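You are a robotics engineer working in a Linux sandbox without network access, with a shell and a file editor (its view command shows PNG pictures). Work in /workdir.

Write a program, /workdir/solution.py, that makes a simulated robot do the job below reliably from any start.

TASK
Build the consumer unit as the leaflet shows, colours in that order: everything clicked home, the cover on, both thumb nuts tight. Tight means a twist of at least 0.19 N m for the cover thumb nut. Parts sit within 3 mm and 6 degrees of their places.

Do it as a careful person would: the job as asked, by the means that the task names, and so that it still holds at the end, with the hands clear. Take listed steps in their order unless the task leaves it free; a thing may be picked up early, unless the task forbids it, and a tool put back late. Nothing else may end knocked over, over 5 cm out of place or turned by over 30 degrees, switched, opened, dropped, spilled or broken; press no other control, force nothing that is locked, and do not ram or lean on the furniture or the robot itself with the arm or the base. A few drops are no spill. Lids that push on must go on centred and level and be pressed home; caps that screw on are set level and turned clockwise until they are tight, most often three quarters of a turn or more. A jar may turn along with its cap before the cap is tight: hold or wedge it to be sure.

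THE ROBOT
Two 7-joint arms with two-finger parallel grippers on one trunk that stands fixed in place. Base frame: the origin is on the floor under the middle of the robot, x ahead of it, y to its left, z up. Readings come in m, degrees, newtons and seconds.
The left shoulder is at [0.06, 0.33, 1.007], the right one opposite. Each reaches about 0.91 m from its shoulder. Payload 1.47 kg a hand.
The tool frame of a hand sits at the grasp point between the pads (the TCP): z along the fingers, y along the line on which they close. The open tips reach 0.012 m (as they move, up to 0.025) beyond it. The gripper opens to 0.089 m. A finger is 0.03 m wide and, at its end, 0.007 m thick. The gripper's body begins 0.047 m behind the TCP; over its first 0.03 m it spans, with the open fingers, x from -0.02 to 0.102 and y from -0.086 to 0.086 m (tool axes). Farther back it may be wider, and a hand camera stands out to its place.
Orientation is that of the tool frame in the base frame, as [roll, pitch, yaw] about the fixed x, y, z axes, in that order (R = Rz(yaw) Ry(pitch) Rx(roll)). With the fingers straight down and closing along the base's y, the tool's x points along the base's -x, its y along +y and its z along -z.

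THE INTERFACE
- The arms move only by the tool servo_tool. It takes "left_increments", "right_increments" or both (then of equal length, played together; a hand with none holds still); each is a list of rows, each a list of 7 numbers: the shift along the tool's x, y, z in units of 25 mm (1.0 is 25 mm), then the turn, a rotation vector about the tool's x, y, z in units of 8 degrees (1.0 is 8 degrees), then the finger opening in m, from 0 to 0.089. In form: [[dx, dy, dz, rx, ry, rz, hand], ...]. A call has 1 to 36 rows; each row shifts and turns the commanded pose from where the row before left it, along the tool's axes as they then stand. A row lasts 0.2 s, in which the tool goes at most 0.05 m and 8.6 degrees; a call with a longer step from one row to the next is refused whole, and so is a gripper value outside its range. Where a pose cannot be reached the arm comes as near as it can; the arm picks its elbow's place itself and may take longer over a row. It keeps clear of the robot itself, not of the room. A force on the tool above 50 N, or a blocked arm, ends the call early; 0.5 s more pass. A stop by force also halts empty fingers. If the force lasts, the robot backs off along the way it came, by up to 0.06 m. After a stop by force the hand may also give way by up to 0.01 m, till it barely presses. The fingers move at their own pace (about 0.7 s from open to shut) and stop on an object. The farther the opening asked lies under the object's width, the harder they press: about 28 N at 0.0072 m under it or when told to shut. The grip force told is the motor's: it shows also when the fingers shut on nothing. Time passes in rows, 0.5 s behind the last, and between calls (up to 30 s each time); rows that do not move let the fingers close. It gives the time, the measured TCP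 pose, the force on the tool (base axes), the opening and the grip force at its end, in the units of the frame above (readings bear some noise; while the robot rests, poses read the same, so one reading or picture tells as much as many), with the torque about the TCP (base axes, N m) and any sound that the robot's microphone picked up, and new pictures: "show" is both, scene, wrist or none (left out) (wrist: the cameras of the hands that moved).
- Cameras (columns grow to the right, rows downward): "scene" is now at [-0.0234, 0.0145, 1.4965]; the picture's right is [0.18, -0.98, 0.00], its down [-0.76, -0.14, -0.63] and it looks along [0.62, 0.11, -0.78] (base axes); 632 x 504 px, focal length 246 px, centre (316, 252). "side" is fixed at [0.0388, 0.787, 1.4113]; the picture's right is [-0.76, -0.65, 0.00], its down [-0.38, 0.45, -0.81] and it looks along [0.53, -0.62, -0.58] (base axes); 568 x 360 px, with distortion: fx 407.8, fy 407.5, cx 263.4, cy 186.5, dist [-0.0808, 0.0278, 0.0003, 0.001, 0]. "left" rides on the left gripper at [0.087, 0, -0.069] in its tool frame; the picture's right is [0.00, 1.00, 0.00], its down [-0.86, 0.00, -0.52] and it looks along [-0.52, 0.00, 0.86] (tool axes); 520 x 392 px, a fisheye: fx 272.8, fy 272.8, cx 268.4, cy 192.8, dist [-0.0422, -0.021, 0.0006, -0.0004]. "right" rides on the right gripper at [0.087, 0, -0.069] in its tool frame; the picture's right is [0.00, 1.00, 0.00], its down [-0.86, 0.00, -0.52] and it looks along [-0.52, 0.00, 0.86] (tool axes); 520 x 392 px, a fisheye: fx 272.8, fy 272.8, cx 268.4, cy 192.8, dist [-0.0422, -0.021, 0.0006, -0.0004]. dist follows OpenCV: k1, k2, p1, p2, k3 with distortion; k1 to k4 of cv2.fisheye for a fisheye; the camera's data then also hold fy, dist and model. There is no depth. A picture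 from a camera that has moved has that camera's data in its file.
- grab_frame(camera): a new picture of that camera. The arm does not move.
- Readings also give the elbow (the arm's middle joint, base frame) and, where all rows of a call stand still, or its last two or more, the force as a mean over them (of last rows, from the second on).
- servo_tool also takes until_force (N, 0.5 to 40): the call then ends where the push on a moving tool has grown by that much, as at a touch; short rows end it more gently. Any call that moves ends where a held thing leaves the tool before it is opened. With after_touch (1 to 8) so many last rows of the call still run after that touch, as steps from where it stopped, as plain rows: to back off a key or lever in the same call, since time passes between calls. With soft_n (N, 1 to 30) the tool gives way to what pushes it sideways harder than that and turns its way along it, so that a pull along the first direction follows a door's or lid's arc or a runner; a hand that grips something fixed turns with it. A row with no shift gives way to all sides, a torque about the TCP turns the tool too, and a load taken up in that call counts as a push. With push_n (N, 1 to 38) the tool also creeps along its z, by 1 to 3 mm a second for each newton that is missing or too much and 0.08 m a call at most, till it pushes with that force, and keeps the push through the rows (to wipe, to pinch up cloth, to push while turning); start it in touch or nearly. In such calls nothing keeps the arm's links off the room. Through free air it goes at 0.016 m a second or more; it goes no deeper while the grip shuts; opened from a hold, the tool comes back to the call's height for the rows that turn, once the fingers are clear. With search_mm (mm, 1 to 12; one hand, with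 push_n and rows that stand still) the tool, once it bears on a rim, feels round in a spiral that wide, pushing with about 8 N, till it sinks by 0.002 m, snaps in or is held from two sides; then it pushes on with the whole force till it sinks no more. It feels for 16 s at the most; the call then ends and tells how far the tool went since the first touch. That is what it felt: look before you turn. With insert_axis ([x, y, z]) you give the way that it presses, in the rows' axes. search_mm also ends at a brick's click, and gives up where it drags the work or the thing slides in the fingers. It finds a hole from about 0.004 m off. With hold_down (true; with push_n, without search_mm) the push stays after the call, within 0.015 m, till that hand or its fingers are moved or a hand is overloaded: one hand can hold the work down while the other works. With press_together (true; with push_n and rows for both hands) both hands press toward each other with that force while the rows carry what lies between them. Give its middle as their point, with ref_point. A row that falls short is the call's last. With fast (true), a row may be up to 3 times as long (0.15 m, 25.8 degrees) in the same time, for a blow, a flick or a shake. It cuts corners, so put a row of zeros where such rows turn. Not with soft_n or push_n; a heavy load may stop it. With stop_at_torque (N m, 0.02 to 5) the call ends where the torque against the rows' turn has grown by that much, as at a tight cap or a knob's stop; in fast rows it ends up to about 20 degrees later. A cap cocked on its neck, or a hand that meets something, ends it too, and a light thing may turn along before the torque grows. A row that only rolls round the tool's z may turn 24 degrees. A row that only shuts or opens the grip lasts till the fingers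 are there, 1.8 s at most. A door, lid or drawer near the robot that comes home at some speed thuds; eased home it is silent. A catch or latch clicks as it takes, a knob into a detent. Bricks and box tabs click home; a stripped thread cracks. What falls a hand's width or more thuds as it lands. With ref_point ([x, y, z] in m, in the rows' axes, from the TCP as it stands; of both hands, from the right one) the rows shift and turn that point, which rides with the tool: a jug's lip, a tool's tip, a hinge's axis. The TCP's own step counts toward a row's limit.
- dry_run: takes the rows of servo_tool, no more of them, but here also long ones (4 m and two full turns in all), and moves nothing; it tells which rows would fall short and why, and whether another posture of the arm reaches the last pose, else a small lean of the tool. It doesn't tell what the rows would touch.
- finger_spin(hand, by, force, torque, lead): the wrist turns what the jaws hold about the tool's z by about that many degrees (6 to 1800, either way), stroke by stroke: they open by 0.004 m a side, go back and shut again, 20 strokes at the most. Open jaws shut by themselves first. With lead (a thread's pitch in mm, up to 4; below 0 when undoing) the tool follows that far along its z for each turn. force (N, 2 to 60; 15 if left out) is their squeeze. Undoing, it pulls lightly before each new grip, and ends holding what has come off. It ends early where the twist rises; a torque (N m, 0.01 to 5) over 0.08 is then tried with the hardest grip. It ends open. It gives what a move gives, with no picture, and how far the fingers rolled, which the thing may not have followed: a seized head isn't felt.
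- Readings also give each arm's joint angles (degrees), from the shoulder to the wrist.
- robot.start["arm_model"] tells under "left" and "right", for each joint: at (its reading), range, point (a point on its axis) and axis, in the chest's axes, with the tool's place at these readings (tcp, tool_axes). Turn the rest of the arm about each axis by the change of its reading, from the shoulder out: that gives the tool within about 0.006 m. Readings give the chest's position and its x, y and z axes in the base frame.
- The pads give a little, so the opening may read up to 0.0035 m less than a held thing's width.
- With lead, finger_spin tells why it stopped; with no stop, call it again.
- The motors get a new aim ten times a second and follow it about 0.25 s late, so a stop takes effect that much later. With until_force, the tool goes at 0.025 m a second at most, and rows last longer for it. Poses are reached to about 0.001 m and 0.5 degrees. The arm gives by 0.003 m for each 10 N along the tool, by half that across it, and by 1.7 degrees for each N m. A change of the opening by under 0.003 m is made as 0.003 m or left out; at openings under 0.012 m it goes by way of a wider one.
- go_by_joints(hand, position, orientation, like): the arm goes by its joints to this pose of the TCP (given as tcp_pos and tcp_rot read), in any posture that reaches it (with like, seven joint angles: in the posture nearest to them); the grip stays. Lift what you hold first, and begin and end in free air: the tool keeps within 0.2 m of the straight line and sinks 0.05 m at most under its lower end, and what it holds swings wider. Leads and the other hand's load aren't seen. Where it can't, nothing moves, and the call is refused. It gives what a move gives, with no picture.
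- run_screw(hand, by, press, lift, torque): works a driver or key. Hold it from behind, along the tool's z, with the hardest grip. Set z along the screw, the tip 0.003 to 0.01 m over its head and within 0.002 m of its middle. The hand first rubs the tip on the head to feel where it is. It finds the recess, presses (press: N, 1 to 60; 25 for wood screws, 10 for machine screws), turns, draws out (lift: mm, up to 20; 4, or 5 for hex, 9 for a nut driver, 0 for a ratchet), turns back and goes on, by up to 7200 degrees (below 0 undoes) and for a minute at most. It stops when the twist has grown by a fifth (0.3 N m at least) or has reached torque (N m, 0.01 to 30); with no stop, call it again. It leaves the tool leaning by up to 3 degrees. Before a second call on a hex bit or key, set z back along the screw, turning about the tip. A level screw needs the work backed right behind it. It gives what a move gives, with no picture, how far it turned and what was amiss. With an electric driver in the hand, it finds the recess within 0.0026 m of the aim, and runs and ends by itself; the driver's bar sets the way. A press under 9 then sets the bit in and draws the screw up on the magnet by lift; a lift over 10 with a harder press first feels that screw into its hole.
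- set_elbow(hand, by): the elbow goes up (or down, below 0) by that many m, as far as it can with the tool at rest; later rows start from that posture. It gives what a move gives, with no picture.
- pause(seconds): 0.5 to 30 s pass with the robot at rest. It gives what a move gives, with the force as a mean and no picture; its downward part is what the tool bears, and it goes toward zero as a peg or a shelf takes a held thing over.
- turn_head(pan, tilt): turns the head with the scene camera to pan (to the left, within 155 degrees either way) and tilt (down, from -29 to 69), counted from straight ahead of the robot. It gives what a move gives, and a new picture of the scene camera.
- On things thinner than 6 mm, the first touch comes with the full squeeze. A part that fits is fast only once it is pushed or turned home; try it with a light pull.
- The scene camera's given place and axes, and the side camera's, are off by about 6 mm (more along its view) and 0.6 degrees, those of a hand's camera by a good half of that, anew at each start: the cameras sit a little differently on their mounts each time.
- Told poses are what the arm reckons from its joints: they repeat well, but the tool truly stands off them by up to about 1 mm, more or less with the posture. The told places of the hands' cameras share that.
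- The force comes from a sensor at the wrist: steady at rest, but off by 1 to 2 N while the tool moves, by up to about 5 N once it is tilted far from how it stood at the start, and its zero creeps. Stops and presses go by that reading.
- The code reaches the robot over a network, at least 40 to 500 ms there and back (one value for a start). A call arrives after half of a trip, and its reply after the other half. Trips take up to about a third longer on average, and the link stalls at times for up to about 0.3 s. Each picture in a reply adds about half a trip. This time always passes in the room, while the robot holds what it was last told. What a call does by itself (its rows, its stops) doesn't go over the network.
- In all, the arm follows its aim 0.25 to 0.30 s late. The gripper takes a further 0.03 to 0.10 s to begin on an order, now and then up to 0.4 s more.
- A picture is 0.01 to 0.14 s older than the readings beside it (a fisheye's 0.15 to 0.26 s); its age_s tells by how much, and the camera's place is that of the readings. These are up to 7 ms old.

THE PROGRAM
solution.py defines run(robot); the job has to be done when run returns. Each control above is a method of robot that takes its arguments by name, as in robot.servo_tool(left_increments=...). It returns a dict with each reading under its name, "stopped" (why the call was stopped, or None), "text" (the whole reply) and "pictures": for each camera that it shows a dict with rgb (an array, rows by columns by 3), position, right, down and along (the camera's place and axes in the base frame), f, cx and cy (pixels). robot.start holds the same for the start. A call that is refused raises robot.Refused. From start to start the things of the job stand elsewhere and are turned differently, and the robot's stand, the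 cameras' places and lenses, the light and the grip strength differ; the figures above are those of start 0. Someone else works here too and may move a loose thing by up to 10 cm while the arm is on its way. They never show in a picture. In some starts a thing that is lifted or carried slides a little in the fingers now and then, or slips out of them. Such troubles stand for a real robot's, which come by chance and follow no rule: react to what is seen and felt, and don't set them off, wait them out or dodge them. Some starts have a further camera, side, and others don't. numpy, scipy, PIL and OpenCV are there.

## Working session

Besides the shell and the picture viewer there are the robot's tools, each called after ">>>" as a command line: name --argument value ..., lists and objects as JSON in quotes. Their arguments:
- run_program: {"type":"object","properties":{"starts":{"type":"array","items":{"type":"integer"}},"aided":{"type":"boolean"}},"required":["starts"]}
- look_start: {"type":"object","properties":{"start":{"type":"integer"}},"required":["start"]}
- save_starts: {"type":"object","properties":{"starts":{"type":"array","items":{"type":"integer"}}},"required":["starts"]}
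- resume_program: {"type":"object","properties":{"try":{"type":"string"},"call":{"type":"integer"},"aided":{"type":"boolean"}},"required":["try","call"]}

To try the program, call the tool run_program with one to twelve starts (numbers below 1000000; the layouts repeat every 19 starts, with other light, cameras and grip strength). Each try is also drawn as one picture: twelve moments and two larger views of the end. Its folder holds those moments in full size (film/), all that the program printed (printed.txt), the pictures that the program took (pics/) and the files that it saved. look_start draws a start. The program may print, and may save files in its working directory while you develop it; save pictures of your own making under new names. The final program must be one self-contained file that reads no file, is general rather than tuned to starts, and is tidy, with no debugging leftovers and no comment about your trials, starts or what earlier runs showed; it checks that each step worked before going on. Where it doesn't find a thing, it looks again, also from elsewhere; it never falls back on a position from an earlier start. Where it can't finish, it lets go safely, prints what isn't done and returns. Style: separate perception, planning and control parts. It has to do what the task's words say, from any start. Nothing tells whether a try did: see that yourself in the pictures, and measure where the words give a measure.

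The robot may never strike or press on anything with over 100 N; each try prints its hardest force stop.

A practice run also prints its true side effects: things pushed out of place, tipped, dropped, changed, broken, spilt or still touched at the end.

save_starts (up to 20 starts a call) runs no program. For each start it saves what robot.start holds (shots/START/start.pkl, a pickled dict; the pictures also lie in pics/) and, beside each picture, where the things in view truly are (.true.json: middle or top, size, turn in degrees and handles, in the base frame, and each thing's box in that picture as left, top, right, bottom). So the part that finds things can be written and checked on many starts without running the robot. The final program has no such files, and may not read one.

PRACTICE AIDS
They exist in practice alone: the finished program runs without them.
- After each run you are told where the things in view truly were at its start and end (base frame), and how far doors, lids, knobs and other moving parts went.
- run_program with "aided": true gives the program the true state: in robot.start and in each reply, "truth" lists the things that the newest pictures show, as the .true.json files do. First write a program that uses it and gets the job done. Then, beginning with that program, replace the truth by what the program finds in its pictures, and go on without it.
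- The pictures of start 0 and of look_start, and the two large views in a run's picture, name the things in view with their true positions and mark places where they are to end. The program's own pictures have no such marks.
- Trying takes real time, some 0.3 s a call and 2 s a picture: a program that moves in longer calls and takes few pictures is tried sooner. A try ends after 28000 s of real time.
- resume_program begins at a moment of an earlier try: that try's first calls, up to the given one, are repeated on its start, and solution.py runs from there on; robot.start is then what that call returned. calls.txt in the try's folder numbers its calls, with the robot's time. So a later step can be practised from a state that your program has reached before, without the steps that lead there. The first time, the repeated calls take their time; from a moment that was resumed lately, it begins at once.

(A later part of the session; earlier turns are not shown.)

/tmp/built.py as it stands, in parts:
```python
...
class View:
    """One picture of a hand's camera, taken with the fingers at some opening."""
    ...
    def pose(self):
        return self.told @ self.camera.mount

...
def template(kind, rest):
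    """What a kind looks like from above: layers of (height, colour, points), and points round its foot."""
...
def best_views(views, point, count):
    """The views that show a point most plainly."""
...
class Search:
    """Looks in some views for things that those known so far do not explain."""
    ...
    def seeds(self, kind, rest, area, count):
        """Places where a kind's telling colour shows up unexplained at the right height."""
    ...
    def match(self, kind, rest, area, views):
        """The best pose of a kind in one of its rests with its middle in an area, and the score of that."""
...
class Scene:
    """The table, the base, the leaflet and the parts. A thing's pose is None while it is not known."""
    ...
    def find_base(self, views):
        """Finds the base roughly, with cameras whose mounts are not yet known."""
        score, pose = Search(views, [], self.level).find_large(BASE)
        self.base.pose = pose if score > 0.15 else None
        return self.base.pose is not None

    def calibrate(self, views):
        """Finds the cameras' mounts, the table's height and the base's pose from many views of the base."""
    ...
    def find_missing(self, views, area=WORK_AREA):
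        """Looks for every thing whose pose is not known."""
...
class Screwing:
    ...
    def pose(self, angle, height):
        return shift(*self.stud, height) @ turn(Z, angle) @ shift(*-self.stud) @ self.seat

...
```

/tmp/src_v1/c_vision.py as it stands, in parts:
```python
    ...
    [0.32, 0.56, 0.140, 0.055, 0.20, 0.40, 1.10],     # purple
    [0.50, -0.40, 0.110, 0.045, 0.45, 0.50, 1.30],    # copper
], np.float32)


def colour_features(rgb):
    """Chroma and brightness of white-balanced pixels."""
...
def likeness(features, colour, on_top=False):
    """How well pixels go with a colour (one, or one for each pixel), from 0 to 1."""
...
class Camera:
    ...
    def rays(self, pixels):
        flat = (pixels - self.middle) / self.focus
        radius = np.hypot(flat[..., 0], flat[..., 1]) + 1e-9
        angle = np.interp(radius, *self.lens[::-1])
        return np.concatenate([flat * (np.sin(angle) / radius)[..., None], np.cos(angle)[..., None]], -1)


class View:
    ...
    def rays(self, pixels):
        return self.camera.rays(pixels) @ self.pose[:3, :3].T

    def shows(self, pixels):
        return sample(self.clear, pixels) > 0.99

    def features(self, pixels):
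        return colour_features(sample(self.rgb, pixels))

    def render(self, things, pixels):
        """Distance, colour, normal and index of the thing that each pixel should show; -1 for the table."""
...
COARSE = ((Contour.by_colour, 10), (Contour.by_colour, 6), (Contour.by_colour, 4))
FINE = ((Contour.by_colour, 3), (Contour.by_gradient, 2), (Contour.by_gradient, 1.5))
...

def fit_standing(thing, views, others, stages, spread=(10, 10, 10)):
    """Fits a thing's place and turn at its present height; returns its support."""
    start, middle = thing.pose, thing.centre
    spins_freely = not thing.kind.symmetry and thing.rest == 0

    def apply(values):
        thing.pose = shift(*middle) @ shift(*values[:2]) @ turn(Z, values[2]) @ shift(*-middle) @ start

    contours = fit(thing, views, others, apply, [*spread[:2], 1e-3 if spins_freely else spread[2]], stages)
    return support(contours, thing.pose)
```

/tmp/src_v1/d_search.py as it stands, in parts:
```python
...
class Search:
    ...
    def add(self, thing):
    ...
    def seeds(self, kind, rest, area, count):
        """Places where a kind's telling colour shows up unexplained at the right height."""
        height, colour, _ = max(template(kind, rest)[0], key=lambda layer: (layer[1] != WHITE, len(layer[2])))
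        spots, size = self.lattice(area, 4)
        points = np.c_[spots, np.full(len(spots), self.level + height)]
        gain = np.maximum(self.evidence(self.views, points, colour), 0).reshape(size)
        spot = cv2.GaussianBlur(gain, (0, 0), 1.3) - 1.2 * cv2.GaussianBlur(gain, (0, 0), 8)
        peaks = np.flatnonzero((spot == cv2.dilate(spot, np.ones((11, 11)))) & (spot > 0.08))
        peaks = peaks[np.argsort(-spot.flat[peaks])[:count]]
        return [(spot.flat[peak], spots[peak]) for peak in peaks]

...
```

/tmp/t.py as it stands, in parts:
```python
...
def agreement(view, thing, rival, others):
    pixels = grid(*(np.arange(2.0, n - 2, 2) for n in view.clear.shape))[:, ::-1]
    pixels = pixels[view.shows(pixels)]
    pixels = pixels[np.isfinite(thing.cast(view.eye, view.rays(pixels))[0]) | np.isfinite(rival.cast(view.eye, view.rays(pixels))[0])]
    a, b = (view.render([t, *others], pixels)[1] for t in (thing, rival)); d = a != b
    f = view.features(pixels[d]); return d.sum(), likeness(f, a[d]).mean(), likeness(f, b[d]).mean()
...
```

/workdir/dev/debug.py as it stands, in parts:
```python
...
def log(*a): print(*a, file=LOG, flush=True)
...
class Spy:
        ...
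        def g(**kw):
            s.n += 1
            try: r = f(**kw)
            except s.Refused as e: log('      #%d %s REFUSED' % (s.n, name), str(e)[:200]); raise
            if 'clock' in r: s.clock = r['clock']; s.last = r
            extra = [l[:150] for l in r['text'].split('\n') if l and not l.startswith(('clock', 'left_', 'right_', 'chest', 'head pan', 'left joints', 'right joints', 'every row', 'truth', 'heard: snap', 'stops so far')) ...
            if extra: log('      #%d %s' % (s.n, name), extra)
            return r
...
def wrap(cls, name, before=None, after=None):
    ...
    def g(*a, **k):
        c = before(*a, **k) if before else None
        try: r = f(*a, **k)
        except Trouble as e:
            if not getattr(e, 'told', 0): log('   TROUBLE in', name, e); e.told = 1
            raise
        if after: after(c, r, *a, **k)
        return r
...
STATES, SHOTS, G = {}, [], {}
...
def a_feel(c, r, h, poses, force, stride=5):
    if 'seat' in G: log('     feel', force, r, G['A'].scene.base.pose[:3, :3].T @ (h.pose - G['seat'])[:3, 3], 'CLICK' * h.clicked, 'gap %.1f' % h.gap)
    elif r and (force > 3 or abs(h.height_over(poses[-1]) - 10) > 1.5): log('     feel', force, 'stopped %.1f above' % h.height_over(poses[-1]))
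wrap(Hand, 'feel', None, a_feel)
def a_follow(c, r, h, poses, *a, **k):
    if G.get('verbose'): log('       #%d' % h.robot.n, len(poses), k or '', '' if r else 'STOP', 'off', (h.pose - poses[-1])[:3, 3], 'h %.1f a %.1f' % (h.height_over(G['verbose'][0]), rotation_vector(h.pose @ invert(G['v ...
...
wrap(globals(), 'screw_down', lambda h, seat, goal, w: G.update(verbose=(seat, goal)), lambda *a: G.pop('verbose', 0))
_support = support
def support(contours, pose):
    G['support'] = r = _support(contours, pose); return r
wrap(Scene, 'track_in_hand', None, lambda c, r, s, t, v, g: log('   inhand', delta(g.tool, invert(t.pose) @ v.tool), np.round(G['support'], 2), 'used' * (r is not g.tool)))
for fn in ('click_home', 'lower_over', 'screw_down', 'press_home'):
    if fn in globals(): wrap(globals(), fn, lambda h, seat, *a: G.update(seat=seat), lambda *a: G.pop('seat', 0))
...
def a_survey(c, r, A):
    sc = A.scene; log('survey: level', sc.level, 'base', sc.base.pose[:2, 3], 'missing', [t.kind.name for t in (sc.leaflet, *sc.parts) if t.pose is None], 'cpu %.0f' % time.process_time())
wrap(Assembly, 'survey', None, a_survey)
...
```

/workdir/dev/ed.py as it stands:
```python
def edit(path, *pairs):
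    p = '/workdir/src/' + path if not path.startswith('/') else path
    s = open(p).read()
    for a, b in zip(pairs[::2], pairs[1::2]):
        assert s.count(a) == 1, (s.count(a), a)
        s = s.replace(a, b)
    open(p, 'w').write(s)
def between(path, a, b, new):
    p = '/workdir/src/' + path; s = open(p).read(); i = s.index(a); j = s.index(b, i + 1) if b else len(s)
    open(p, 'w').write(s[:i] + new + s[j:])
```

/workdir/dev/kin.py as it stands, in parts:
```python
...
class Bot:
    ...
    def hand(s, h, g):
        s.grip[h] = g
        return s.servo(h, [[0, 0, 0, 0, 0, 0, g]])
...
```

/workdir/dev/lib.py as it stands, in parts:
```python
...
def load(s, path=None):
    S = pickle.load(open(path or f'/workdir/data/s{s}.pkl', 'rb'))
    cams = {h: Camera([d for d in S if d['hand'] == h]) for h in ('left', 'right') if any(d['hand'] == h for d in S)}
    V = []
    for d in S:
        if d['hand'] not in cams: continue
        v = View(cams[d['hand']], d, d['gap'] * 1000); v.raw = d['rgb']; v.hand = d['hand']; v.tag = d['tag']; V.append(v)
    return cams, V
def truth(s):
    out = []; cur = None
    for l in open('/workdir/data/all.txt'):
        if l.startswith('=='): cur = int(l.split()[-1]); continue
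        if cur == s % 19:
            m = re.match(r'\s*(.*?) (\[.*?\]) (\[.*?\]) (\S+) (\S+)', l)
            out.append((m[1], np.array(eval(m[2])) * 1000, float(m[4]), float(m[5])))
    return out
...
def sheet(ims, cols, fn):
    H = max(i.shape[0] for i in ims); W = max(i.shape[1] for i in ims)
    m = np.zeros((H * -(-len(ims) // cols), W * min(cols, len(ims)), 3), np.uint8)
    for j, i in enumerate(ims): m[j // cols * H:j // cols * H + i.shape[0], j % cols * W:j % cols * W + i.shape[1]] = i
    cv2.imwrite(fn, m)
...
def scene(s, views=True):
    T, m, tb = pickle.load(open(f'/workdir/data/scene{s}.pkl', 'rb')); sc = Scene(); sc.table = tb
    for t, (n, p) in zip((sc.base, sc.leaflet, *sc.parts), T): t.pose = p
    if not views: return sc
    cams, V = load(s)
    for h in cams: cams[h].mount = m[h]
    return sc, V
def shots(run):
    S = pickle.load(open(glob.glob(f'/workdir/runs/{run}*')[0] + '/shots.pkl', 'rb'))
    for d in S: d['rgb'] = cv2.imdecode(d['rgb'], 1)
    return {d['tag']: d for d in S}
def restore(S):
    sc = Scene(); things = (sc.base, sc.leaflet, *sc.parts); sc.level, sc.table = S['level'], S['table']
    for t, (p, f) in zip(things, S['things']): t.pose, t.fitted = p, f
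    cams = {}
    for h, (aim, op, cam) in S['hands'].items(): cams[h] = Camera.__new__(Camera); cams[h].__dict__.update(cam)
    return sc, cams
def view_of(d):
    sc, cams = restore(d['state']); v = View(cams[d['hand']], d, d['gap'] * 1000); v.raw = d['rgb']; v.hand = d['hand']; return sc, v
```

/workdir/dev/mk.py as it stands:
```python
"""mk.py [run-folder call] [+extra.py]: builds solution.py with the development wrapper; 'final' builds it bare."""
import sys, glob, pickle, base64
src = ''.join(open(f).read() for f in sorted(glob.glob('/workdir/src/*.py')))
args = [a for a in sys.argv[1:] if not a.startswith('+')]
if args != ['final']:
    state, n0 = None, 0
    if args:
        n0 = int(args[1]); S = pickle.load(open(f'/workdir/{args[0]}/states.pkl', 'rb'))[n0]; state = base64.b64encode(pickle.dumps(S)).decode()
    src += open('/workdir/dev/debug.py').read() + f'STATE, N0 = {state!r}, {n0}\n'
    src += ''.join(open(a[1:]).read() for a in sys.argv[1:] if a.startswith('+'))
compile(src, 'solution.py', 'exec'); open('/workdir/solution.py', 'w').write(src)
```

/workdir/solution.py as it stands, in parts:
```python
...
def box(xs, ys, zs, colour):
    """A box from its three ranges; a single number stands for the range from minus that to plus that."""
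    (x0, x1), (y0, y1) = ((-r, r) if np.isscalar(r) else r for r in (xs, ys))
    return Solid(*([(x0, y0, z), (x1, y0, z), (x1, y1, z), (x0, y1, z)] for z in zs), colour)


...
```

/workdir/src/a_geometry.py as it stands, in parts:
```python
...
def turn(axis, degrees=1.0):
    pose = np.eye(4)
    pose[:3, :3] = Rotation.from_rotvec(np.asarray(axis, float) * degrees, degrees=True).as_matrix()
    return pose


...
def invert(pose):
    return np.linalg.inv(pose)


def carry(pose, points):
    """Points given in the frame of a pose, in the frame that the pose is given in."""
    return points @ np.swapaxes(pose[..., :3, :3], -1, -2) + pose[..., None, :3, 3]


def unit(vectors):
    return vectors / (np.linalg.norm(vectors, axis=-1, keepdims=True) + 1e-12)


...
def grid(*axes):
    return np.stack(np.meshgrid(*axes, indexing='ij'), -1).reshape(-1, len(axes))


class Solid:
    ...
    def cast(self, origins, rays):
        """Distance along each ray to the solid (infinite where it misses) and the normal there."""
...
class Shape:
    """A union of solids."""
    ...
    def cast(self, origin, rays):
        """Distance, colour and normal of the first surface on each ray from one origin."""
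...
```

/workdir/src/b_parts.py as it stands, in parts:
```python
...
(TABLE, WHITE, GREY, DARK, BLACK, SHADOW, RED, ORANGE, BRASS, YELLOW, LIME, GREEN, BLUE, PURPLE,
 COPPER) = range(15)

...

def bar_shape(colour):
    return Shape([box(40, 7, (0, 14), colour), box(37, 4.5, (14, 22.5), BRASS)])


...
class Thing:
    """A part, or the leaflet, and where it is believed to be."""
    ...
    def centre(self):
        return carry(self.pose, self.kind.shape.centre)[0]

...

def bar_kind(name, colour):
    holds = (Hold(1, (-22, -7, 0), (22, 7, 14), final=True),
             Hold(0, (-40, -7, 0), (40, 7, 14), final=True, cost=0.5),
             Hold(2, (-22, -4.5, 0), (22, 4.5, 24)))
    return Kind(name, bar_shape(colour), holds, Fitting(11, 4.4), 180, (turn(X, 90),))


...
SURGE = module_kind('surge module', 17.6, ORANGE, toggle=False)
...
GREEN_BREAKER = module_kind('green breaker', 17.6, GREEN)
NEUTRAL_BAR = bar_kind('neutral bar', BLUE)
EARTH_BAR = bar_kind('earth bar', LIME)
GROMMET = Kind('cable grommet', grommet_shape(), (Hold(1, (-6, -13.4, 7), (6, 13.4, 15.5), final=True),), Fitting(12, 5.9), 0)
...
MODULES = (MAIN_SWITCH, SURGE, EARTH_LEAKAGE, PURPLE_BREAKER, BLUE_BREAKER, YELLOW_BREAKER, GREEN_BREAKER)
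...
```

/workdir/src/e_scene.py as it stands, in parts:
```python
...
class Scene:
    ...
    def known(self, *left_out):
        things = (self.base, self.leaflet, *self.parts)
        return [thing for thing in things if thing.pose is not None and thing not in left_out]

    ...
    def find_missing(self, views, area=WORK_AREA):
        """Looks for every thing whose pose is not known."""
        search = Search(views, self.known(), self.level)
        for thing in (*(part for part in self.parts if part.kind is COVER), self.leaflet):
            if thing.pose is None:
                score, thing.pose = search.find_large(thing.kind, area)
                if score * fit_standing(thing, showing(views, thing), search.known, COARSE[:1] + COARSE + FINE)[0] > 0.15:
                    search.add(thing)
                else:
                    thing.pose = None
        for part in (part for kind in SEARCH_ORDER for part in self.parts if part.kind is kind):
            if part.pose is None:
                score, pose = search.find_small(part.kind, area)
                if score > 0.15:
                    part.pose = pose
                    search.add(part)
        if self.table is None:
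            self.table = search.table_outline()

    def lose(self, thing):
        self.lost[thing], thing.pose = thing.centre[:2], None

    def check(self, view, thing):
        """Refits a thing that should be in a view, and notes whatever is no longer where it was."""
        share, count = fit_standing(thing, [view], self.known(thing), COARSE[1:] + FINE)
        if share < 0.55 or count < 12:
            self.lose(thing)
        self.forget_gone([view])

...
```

```bash
cd /workdir && export OMP_NUM_THREADS=1 OPENBLAS_NUM_THREADS=1 && python - <<'EOF'
exec(open('dev/ed.py').read())
edit('c_vision.py', "def fit_standing(", '''def agreement(views, rivals, others):
    """How well each of two poses of a thing explains the colours of those pixels in which they differ."""
    total, count = np.zeros(2), 20
    for view in views:
        pixels = grid(*(np.arange(0.0, size, 2) for size in view.clear.shape))[:, ::-1]
        pixels = pixels[view.shows(pixels) & np.isfinite(rivals[0].cast(view.eye, view.rays(pixels))[0])]
        colours = np.array([view.render([rival, *others], pixels)[1] for rival in rivals])
        differ = colours[0] != colours[1]
        total += likeness(view.features(pixels[differ]), colours[:, differ]).sum(1)
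        count += differ.sum()
    return total / count


def fit_standing(''')
edit('e_scene.py', "                    search.add(part)\n", "                    self.settle_way_round(part, views)\n                    search.add(part)\n",
"    def lose(self, thing):", '''    def settle_way_round(self, part, views):
        """Turns a module end for end if the label on its nose shows that it lies so."""
        if part.kind in MODULES:
            turned = Thing(part.kind, part.pose @ turn(Z, 180))
            as_is, as_turned = agreement(views, (part, turned), self.known(part))
            if as_turned > 2 * as_is + 0.05:
                part.pose = turned.pose

    def lose(self, thing):''',
"        share, count = fit_standing(thing, [view], self.known(thing), COARSE[1:] + FINE)\n", "        self.settle_way_round(thing, [view])\n        share, count = fit_standing(thing, [view], self.known(thing), COARSE[1:] + FINE)\n")
EOF
grep -h "found again\|end #" runs/018_start[349]/log.txt | cut -c1-150; grep -n -B12 "found again" runs/018_start4/log.txt | head -30 | cut -c1-170
```

```text
   found again #220 neutral bar [760.7 157.9] -> None
   found again #284 neutral bar None -> None
end #285 t573 cpu 68 loose ['neutral bar', 'earth bar', 'main switch', 'surge module', 'earth leakage module', 'purple breaker', 'purple breaker', 'bl
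   found again #199 neutral bar [449.4 170.6] -> None
   found again #263 neutral bar None -> None
end #264 t612 cpu 69 loose ['neutral bar', 'earth bar', 'main switch', 'surge module', 'earth leakage module', 'purple breaker', 'purple breaker', 'bl
   found again #60 cable grommet [515.4 183. ] -> (array([569.2, 259. , 751. ]), 0)
   found again #238 neutral bar [758.  108.8] -> None
   found again #302 neutral bar None -> None
end #303 t650 cpu 75 loose ['neutral bar', 'earth bar', 'main switch', 'surge module', 'earth leakage module', 'purple breaker', 'purple breaker', 'bl
13-   base #89 [-0.4 -0.6 -0. ] [644.8 -15.5]
14-     feel 14 True [0.2 0.7 1.4]  gap 26.8
15-     feel 39.0 False [ 0.3  0.4 -0.2] CLICK gap 26.8
16-#95 t245 neutral bar r1 [516. -11.] left w80 lean 0/0 roll -123/27 -> [501. -63.] tip [ 0.  -5.4 -3.8] c22.3 cpu3.3
17-   check #99 [ 0.1  0.  -0.6  0.   0.6  0. ] 
18-#108 t274 neutral bar r1 [501. -63.] left w80 lean 60/30 roll 7/-58 -> [450. 170.] tip [0.  9.  5.2] c15.9 cpu3.8
19-   check #113 [ 0.5  0.  -0.7  0.   0.1  0. ] 
20-     feel 3 stopped 12.7 above
21-#122 t305 neutral bar r0 [450. 170.] left w14 lean 0/0 roll -23/-68 FINAL tip [3.6 0.  8.1] c4.6 cpu0.3
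22-   check #126 [0.7 0.  0.  0.  0.  0.8] 
23-      #130 servo_tool ['stopped in row 5 (left hand): the held thing left the tool; the commanded pose is now the measured one']
24-   TROUBLE in install stopped in row 5 (left hand): the held thing left the tool; the commanded pose is now the measured one
25:   found again #199 neutral bar [449.4 170.6] -> None
26:   found again #263 neutral bar None -> None
```

```bash
cd /workdir && export OMP_NUM_THREADS=1 OPENBLAS_NUM_THREADS=1 && cat > /tmp/t.py <<'EOF'
exec(open('dev/lib.py').read())
S = shots('018_start4'); ns = [n for n in S if 130 < n < 160]; print(ns)
sc, cams = restore(S[ns[0]]['state']); V = []
for n in ns[:3]:
    v = View(cams[S[n]['hand']], S[n], S[n]['gap'] * 1000); v.raw = S[n]['rgb']; V.append(v)
s = Search(V, sc.known(), sc.level); area = np.array([[330, 0], [620, 340.]])
for rest in (0, 1):
    print([(round(h, 1), c, len(p)) for h, c, p in template(NEUTRAL_BAR, rest)[0]])
    for st, spot in s.seeds(NEUTRAL_BAR, rest, area, 5):
        views = best_views(V, np.append(spot, 760), 5); sco, pose = s.match(NEUTRAL_BAR, rest, np.array([spot - 25, spot + 25]), views)
        t = Thing(NEUTRAL_BAR, pose); print(rest, round(st, 2), spot, round(sco, 2), pose[:3, 3], fit_standing(t, views[:4], s.known, COARSE[2:] * 2 + FINE))
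ims = []
for v in V + [view_of(S[126])[1]]:
    u = v.pixels(np.array([450, 170, 750.])).astype(int); ims.append(cv2.resize(v.raw[max(0, u[1] - 70):u[1] + 70, max(0, u[0] - 70):u[0] + 70, ::-1], None, fx=2.8, fy=2.8, interpolation=cv2.INTER_CUBIC))
sheet(ims, 4, 'v/a.png')
EOF
python /tmp/t.py
```

```text
[136, 138, 142, 144, 146, 148, 150, 153, 155, 157, 159]
[(np.float64(14.0), 12, 134), (np.float64(22.5), 8, 219), (np.float64(22.5), 8, 124)]
[(np.float64(11.5), 8, 245), (np.float64(14.0), 12, 530)]
```

View /workdir/v/a.png

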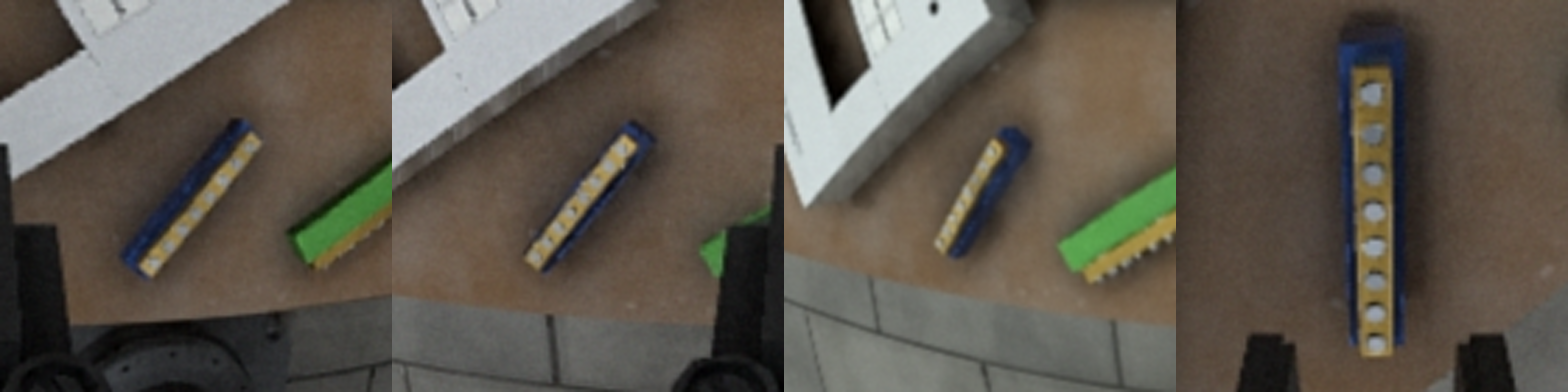

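```bash
cd /workdir && export OMP_NUM_THREADS=1 OPENBLAS_NUM_THREADS=1 && cat > /tmp/t.py <<'EOF'
exec(open('dev/lib.py').read())
for run in ('018_start4', '018_start0', '018_start5', '018_start6', '018_start3'):
  S = shots(run)
  for n, d in S.items():
    if not d['state'] or d['held']: continue
    sc, v = view_of(d)
    if run == '018_start4' and n > 130: sc.parts[2].pose = view_of(S[126])[0].parts[2].pose
    for p in sc.parts[2:4]:
        if p.pose is None or p.rest or p.fitted: continue
        out = []
        for pts in (grid(np.arange(-34, 34.), [-2, 0, 2], [22.5]), grid(np.arange(-34, 34.), [-5.8, 5.8], [14])):
            w = carry(p.pose, pts); u = v.pixels(w); ok = v.shows(u) & (np.abs(p.cast(v.eye, unit(w - v.eye))[0] - np.linalg.norm(w - v.eye, axis=1)) < 1)
            if ok.sum() > 40: out.append(np.percentile(np.array(v.features(u[ok])), [20, 50, 80], axis=1).T.ravel())
        if len(out) == 2 and n % 3 == 0: print(run[-1], n, p.kind.name[0], int(np.linalg.norm(v.eye - p.centre)), *out)
EOF
python /tmp/t.py | head -30
```

```text
4 126 n 180 [ 0.04  0.11  0.17 -0.53 -0.29 -0.09  0.59  0.66  0.73] [-0.19 -0.14 -0.09  0.3   0.35  0.39  0.21  0.24  0.3 ]
4 138 n 338 [ 0.07  0.11  0.13 -0.35 -0.24 -0.15  0.62  0.78  0.83] [-0.03  0.08  0.11 -0.21 -0.04  0.23  0.26  0.34  0.76]
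4 144 n 526 [ 0.11  0.12  0.14 -0.26 -0.22 -0.19  0.69  0.76  0.81] [-0.15 -0.11 -0.04  0.21  0.37  0.38  0.34  0.36  0.4 ]
4 195 n 415 [ 0.08  0.09  0.12 -0.19 -0.16 -0.13  0.52  0.63  0.67] [-0.02  0.02  0.11 -0.11  0.15  0.26  0.33  0.37  0.42]
4 210 n 527 [ 0.11  0.12  0.13 -0.28 -0.22 -0.17  0.74  0.81  0.85] [-0.14 -0.09 -0.06  0.3   0.32  0.38  0.34  0.36  0.4 ]
4 225 n 301 [ 0.06  0.12  0.15 -0.41 -0.27 -0.12  0.69  0.76  0.82] [-0.25 -0.19 -0.07  0.2   0.4   0.44  0.23  0.28  0.32]
4 255 n 415 [ 0.08  0.09  0.1  -0.2  -0.16 -0.12  0.59  0.67  0.73] [-0.03  0.07  0.12 -0.07  0.09  0.25  0.3   0.33  0.35]
4 261 n 425 [ 0.11  0.14  0.15 -0.33 -0.27 -0.2   0.54  0.57  0.61] [-0.14 -0.05  0.05  0.1   0.26  0.36  0.25  0.31  0.37]
0 156 n 180 [ 0.03  0.11  0.16 -0.5  -0.26 -0.08  0.74  0.86  0.94] [-0.16 -0.08 -0.05  0.18  0.25  0.36  0.27  0.3   0.35]
0 225 e 179 [ 0.04  0.1   0.14 -0.44 -0.27 -0.08  0.74  0.89  0.95] [-0.23 -0.15 -0.1  -0.52 -0.45 -0.36  0.36  0.4   0.43]
```

```bash
cd /workdir && export OMP_NUM_THREADS=1 OPENBLAS_NUM_THREADS=1 && python - <<'EOF'
exec(open('dev/ed.py').read())
edit('b_parts.py', " COPPER) = range(15)", " COPPER, SCREWS, NAVY, OLIVE) = range(18)",
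"""def bar_shape(colour):
    return Shape([box(40, 7, (0, 14), colour), box(37, 4.5, (14, 22.5), BRASS)])""",
"""def bar_shape(colour, shaded):
    return Shape([box(40, 7, (0, 13.9), colour), box(40, 7, (13.9, 14), shaded),
                  box(37, 4.2, (14, 22.4), BRASS), box(37, 4.2, (22.4, 22.5), SCREWS)])""",
"def bar_kind(name, colour):", "def bar_kind(name, *colours):", "bar_shape(colour), holds", "bar_shape(*colours), holds",
"'neutral bar', BLUE)", "'neutral bar', BLUE, NAVY)", "'earth bar', LIME)", "'earth bar', LIME, OLIVE)")
edit('c_vision.py', "# copper\n", """# copper
    [0.11, -0.27, 0.170, 0.030, 0.30, 0.52, 1.30],    # steel screws in brass
    [-0.16, 0.35, 0.120, 0.055, 0.10, 0.15, 0.70],    # navy: blue in the shade
    [-0.22, -0.48, 0.130, 0.070, 0.12, 0.25, 0.70],   # olive: lime in the shade
""")
edit('d_search.py', "(layer[1] != WHITE, len(layer[2]))", "(layer[1] not in (WHITE, SCREWS), len(layer[2]))")
EOF
for f in dev/e[5-9].py dev/e10.py; do echo "== $f"; head -c 330 $f; done; ls data | head -50 | tr '\n' ' '
```

```text
== dev/e5.py
def run(robot):
    b = Bot(robot); h = 'left'
    b.go('right', [0.40, -0.40, 1.0], Rz(-60) @ DOWN)
    R = Rz(-90) @ DOWN
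    b.go(h, [0.50, 0.33, 0.80], R)
    for g in (0.089, 0.07, 0.045, 0.02):
        b.hand(h, g)
        b.move(h, [0.50, 0.33, 0.74 + tip(g) + 0.004], R); b.say(h, 'above')
        b.move(h, [0.50, 0.33, 0== dev/e6.py
def run(robot):
    b = Bot(robot); h = 'left'
    b.go('right', [0.40, -0.40, 1.0], Rz(-60) @ DOWN)
    R = Rz(-90) @ DOWN
    def probe(t, R, offs, z0, z1, F):
        for dx, dy in offs:
            o = BR @ np.array([dx, dy, 0]) * 1e-3
            b.move(h, t + o + z0 * UP, R); b.move(h, t + o + z0 * UP, R)
            p0 = == dev/e7.py
def run(robot):
    b = Bot(robot); h = 'left'
    def tr(name):
        return [(t['centre'], t['yaw'], t['tilt'], t['foot_top_z']) for t in b.snap('scene')['truth'] if name in t['name']]
    b.go('right', [0.40, -0.40, 1.0], Rz(-60) @ DOWN)
    R = Rz(-90) @ DOWN
    b.go(h, [0.62, 0.33, 0.90], R)
    def P(tag): print(tag, np== dev/e8.py
def run(robot):
    b = Bot(robot); h = 'left'
    def tr(name):
        return [(t['centre'], t['yaw'], t['tilt'], t['foot_top_z']) for t in b.snap('scene')['truth'] if name in t['name']]
    R = Rz(180) @ DOWN
    b.hand(h, 0.02); t = W(0, -60, 67) + tip(0.02) * UP
    b.go(h, t + 0.04 * UP, R); b.move(h, t - 0.004 * UP, R, st== dev/e9.py
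def run(robot):
    b = Bot(robot)
    park = {'left': [0.36, 0.40, 1.05], 'right': [0.36, -0.40, 1.05]}
    for h in ('left', 'right'):
        b.go(h, park[h], Rz(180) @ DOWN); b.hand(h, 0.0)
    views = {'left': [(0.55, 0.47), (0.74, 0.42), (0.74, 0.14), (0.55, 0.27), (0.55, 0.07)], 'right': [(0.55, -0.43), (0.74, -0.38), (0.== dev/e10.py
def run(robot):
    b = Bot(robot)
    print(list(robot.start.keys()))
    r = robot.dry_run(left_increments=[[-4, 0, 0, 0, 0, 0, 0.05], [0, 2, 2, 0, 0, 5, 0.05]])
    print(list(r.keys()), r['stopped'], repr(r['text']))
    r = robot.dry_run(left_increments=[[-4, 0, 0, 0, 0, 0, 0.05], [-25, 0, 0, 0, 0, 0, 0.05], [20, 0, 0, 0, 0all.txt s0.pkl s1.pkl s10.pkl s11.pkl s12.pkl s13.pkl s14.pkl s15.pkl s16.pkl s17.pkl s18.pkl s2.pkl s3.pkl s4.pkl s5.pkl s6.pkl s7.pkl s8.pkl s9.pkl scene0.pkl scene1.pkl scene10.pkl scene11.pkl scene12.pkl scene13.pkl scene14.pkl scene15.pkl scene16.pkl scene17.pkl scene18.pkl scene2.pkl scene3.pkl scene4.pkl scene5.pkl scene6.pkl scene7.pkl scene8.pkl scene9.pkl 
```

```bash
cd /workdir && export OMP_NUM_THREADS=1 OPENBLAS_NUM_THREADS=1 && cat > dev/see_all.py <<'EOF'
"""see_all.py layouts...: the survey's perception on saved views against the truth; saves data/sceneN.pkl"""
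exec(open('dev/lib.py').read())
for s in map(int, sys.argv[1:]):
    t0 = time.process_time(); cams, V = load(s); sc = Scene()
    ok = sc.find_base(V[:10]), sc.calibrate(V); sc.find_missing(V)
    T = [t for t in truth(s)]; out = []
    for p in sc.parts:
        if p.pose is None: out.append('MISSING ' + p.kind.name); continue
        key = p.kind.name.split()[0] if 'bar' not in p.kind.name else p.kind.name
        c = [(np.linalg.norm(t[1][:2] - p.centre[:2]), t) for t in T if p.kind.name.replace('thumb ', '') in t[0].replace('thumb ', '')]
        d, t = min(c, key=lambda c: c[0]) if c else (99, None)
        if d > 6 or p.kind is SURGE or (p.kind in (NEUTRAL_BAR, EARTH_BAR) and p.rest == 0): out.append('%s r%d d%.0f' % (p.kind.name, p.rest, d))
    print(s, ok, out, 'cpu %.0f' % (time.process_time() - t0), flush=True)
    pickle.dump(([(t.kind.name, t.pose) for t in (sc.base, sc.leaflet, *sc.parts)], {h: c.mount for h, c in cams.items()}, sc.table), open(f'data/scene{s}.pkl', 'wb'))
EOF
cat > /tmp/t.py <<'EOF'
exec(open('dev/lib.py').read())
S = shots('018_start4'); ns = [n for n in S if 130 < n < 160]
sc, cams = restore(S[ns[0]]['state']); V = []
for n in ns[:3]:
    v = View(cams[S[n]['hand']], S[n], S[n]['gap'] * 1000); v.raw = S[n]['rgb']; V.append(v)
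s = Search(V, sc.known(), sc.level); area = np.array([[330, 0], [620, 340.]])
for rest in (0, 1):
    print([(round(h, 1), c, len(p)) for h, c, p in template(NEUTRAL_BAR, rest)[0]])
    for st, spot in s.seeds(NEUTRAL_BAR, rest, area, 5):
        views = best_views(V, np.append(spot, 760), 5); sco, pose = s.match(NEUTRAL_BAR, rest, np.array([spot - 25, spot + 25]), views)
        t = Thing(NEUTRAL_BAR, pose); print(rest, round(st, 2), spot, round(sco, 2), pose[:3, 3], fit_standing(t, views[:4], s.known, COARSE[2:] * 2 + FINE))
EOF
python /tmp/t.py; python dev/see_all.py 17
```

```text
[(np.float64(14.0), 16, 232), (np.float64(22.5), 15, 245)]
0 0.16 [478. 148.] 0.36 [453. 169. 740.] (np.float64(0.9843096234309623), 956)
0 0.11 [446. 184.] 0.41 [451. 171. 740.] (np.float64(0.9843096234309623), 956)
[(np.float64(11.2), 8, 245), (np.float64(14.0), 12, 477), (np.float64(14.0), 16, 53)]
17 (True, np.True_) ['neutral bar r0 d0', 'surge module r1 d1', 'thumb nut r0 d238', 'blanking plate r0 d119'] cpu 28
```

```bash
cd /workdir && export OMP_NUM_THREADS=1 OPENBLAS_NUM_THREADS=1 && mkdir -p data/old && cp data/scene*.pkl data/old/ && (python dev/see_all.py 0 1 2 3 4 5 6 7 8 9 > /tmp/see_a.txt 2>&1 &) ; python dev/see_all.py 10 11 12 13 14 15 16 18 > /tmp/see_b.txt 2>&1; sleep 45; cat /tmp/see_a.txt /tmp/see_b.txt | sed 's/(True, np.True_)//'; cat dev/plan_all.py
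```

```text
0  ['surge module r1 d0', 'thumb nut r0 d496', 'blanking plate r0 d157'] cpu 24
1  ['surge module r2 d1', 'thumb nut r0 d195', 'blanking plate r0 d263'] cpu 27
2  ['surge module r1 d1', 'thumb nut r0 d307', 'blanking plate r0 d242'] cpu 28
3  ['surge module r2 d1', 'thumb nut r0 d86', 'blanking plate r0 d446'] cpu 27
4  ['surge module r0 d1', 'thumb nut r0 d113', 'blanking plate r0 d104'] cpu 26
5  ['surge module r1 d1', 'thumb nut r0 d106', 'blanking plate r0 d81'] cpu 32
6  ['surge module r2 d2', 'thumb nut r0 d382', 'blanking plate r0 d301'] cpu 25
7  ['surge module r2 d1', 'thumb nut r0 d367', 'blanking plate r0 d245'] cpu 24
8  ['surge module r2 d1', 'thumb nut r0 d251', 'blanking plate r0 d151'] cpu 30
10  ['surge module r1 d1', 'thumb nut r0 d416', 'blanking plate r0 d256'] cpu 27
11  ['surge module r2 d1', 'thumb nut r0 d74', 'blanking plate r0 d114'] cpu 29
12  ['surge module r2 d1', 'thumb nut r0 d120', 'blanking plate r0 d276'] cpu 27
13  ['surge module r1 d1', 'thumb nut r0 d197', 'blanking plate r0 d496'] cpu 29
14  ['surge module r2 d0', 'thumb nut r0 d136', 'blanking plate r0 d263'] cpu 27
15  ['surge module r2 d1', 'thumb nut r0 d308', 'blanking plate r0 d418'] cpu 29
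16  ['surge module r2 d1', 'thumb nut r0 d137', 'blanking plate r0 d114'] cpu 25
18  ['surge module r1 d2', 'thumb nut r0 d156', 'blanking plate r0 d295'] cpu 25
"""plan_all.py mincost layouts...: plans whole jobs offline, flights included."""
exec(open('dev/lib.py').read())
def desc(st):
    g=st.grasp; a=st.source@g.tool; b=st.target@g.tool
    return f"{st.side[0].upper()} w{g.width:.0f} lean{lean_of(a):.0f}/{lean_of(b):.0f} roll{Posture(st.side,a).roll:.0f}/{Posture(st.side,b).roll:.0f}" + ('' if st.final else f' ->{st.target[:2,3].round()}')
class Fake:
    def __init__(s,side): s.side=side; s.aim=PARKING[side]; s.joints=Posture(side,s.aim).joints(); s.opening=0; s.top=0
    def move(s,poses,stride=0):
        for p in poses:
            j=solve_joints(s.side,p,s.joints)
            if j is None: raise Trouble(f'leg unreachable {p[:3,3].round()} {s.joints.round()}')
            s.joints,s.aim=j,p
    def swing(s,t,j): s.aim,s.joints=t,j; s.top=max(s.top,t[2,3])
def act(A,st):
    h=A.use(st.side); g=st.grasp; op=opening_for(g.width); tool=st.source@g.tool
    look=A.airspace(op).above(tool@shift(z=-HOVER)); A.fly(look,A.airspace(op,over_all=apart(h.aim,look)[0]>150)); h.opening=op
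    a=A.airspace(op); A.fly(a.above(tool),a); h.move(a.way_down(h.aim,tool)); A.held=st; h.opening=g.width-9; h.top=0
    tool=st.target@g.tool; a=A.airspace(); A.fly(a.above(tool),a); h.move(a.way_down(h.aim,tool)); h.opening=op
    return h.top
for s in map(int,sys.argv[2:]):
    sc=scene(s,False); t0=time.time(); n=0
    A=Assembly.__new__(Assembly); A.scene=sc; A.hands={h:Fake(h) for h in SHOULDERS}; A.hand=A.held=None
    for kind,place in BUILD:
        goal=sc.base.pose@place; t=time.time()
        c=[p for p in sc.loose(kind) if p.pose is not None]
        if not c: print('  missing',kind.name); continue
        line=[]; r=None; first=0
        for k in range(7):
            st=choose_step(sc,kind,goal,[])
            if not st: line.append('NO PLAN'); c[0].pose=goal; c[0].fitted=True; first=99; break
            n+=1; first=max(first,st.cost+20*(st.part.kind is not kind))
            if r is None: r=(st.part.rest, st.part.pose[:2,3].round())
            line.append(('' if st.part.kind is kind else f'[{st.part.kind.name}] ')+desc(st))
            try:
                top=act(A,st)
                if top>1010: line.append(f'HIGH {top:.0f}'); first=99
            except Trouble as e:
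                line.append(f'TROUBLE {e} held={bool(A.held)}'); first=99; A.hands={h:Fake(h) for h in SHOULDERS}; A.hand=None
            A.held=None; st.part.pose=st.target
            if st.final: st.part.fitted=True; break
        if first>float(sys.argv[1]): print(f'  {kind.name[:9]:9} {r} c{first:.1f} t{time.time()-t:.1f}', ' | '.join(line))
    print('layout',s,'steps',n,'time',round(time.time()-t0),flush=True)
```

```bash
cd /workdir && export OMP_NUM_THREADS=1 OPENBLAS_NUM_THREADS=1 && python - <<'EOF'
p='/workdir/dev/debug.py'; s=open(p).read()
i=s.index('def a_follow'); j=s.index('_support = support')
s=s[:i]+'''def a_tight(c, r, S, idle, readings): log('     tighten', r, 'stroke', G.get('strokes'), 'angle %.0f gap %.1f' % (S.angle, S.hand.gap), ' '.join('%.2f' % x for x in readings[c:]))
wrap(Screwing, 'tighten', lambda S, i, r: len(r), a_tight)
def a_turn(c, r, S, angle, *a, **k):
    if k: G['strokes'] += 1; G['nutlog'].append('%.0f/%.0f' % (np.linalg.norm(S.hand.force), S.hand.gap * 10 - 230))
wrap(Screwing, 'turn_to', None, a_turn)
wrap(Screwing, 'run', lambda S: G.update(strokes=0, nutlog=[], seat=S.seat), lambda c, r, S: log('     force/gap', *G['nutlog'], 't%.0f' % G['spy'].clock))
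def true_of(thing):
    c = [(np.array(t['centre']) * 1000 - thing.centre, t['tilt']) for t in G['spy'].last.get('truth', []) if thing.kind.name.split()[0] in t['name']]
    return min(c, key=lambda c: np.linalg.norm(c[0]), default='')
'''+s[j:]
s=s.replace("'used' * (r is not g.tool)))", "'used' * (r is not g.tool), 'true', *true_of(Thing(t.kind, v.tool @ invert(g.tool)))))")
s=s.replace("'CLICK' * h.clicked", "'CLICK' * h.latched").replace("'lower_over', 'screw_down', ", "'lower_over', ")
open(p,'w').write(s)
EOF
python dev/mk.py && (python dev/plan_all.py 40 7 9 13 14 18 10 > /tmp/plan_a.txt 2>&1 &)
```

```text
(no output)
```

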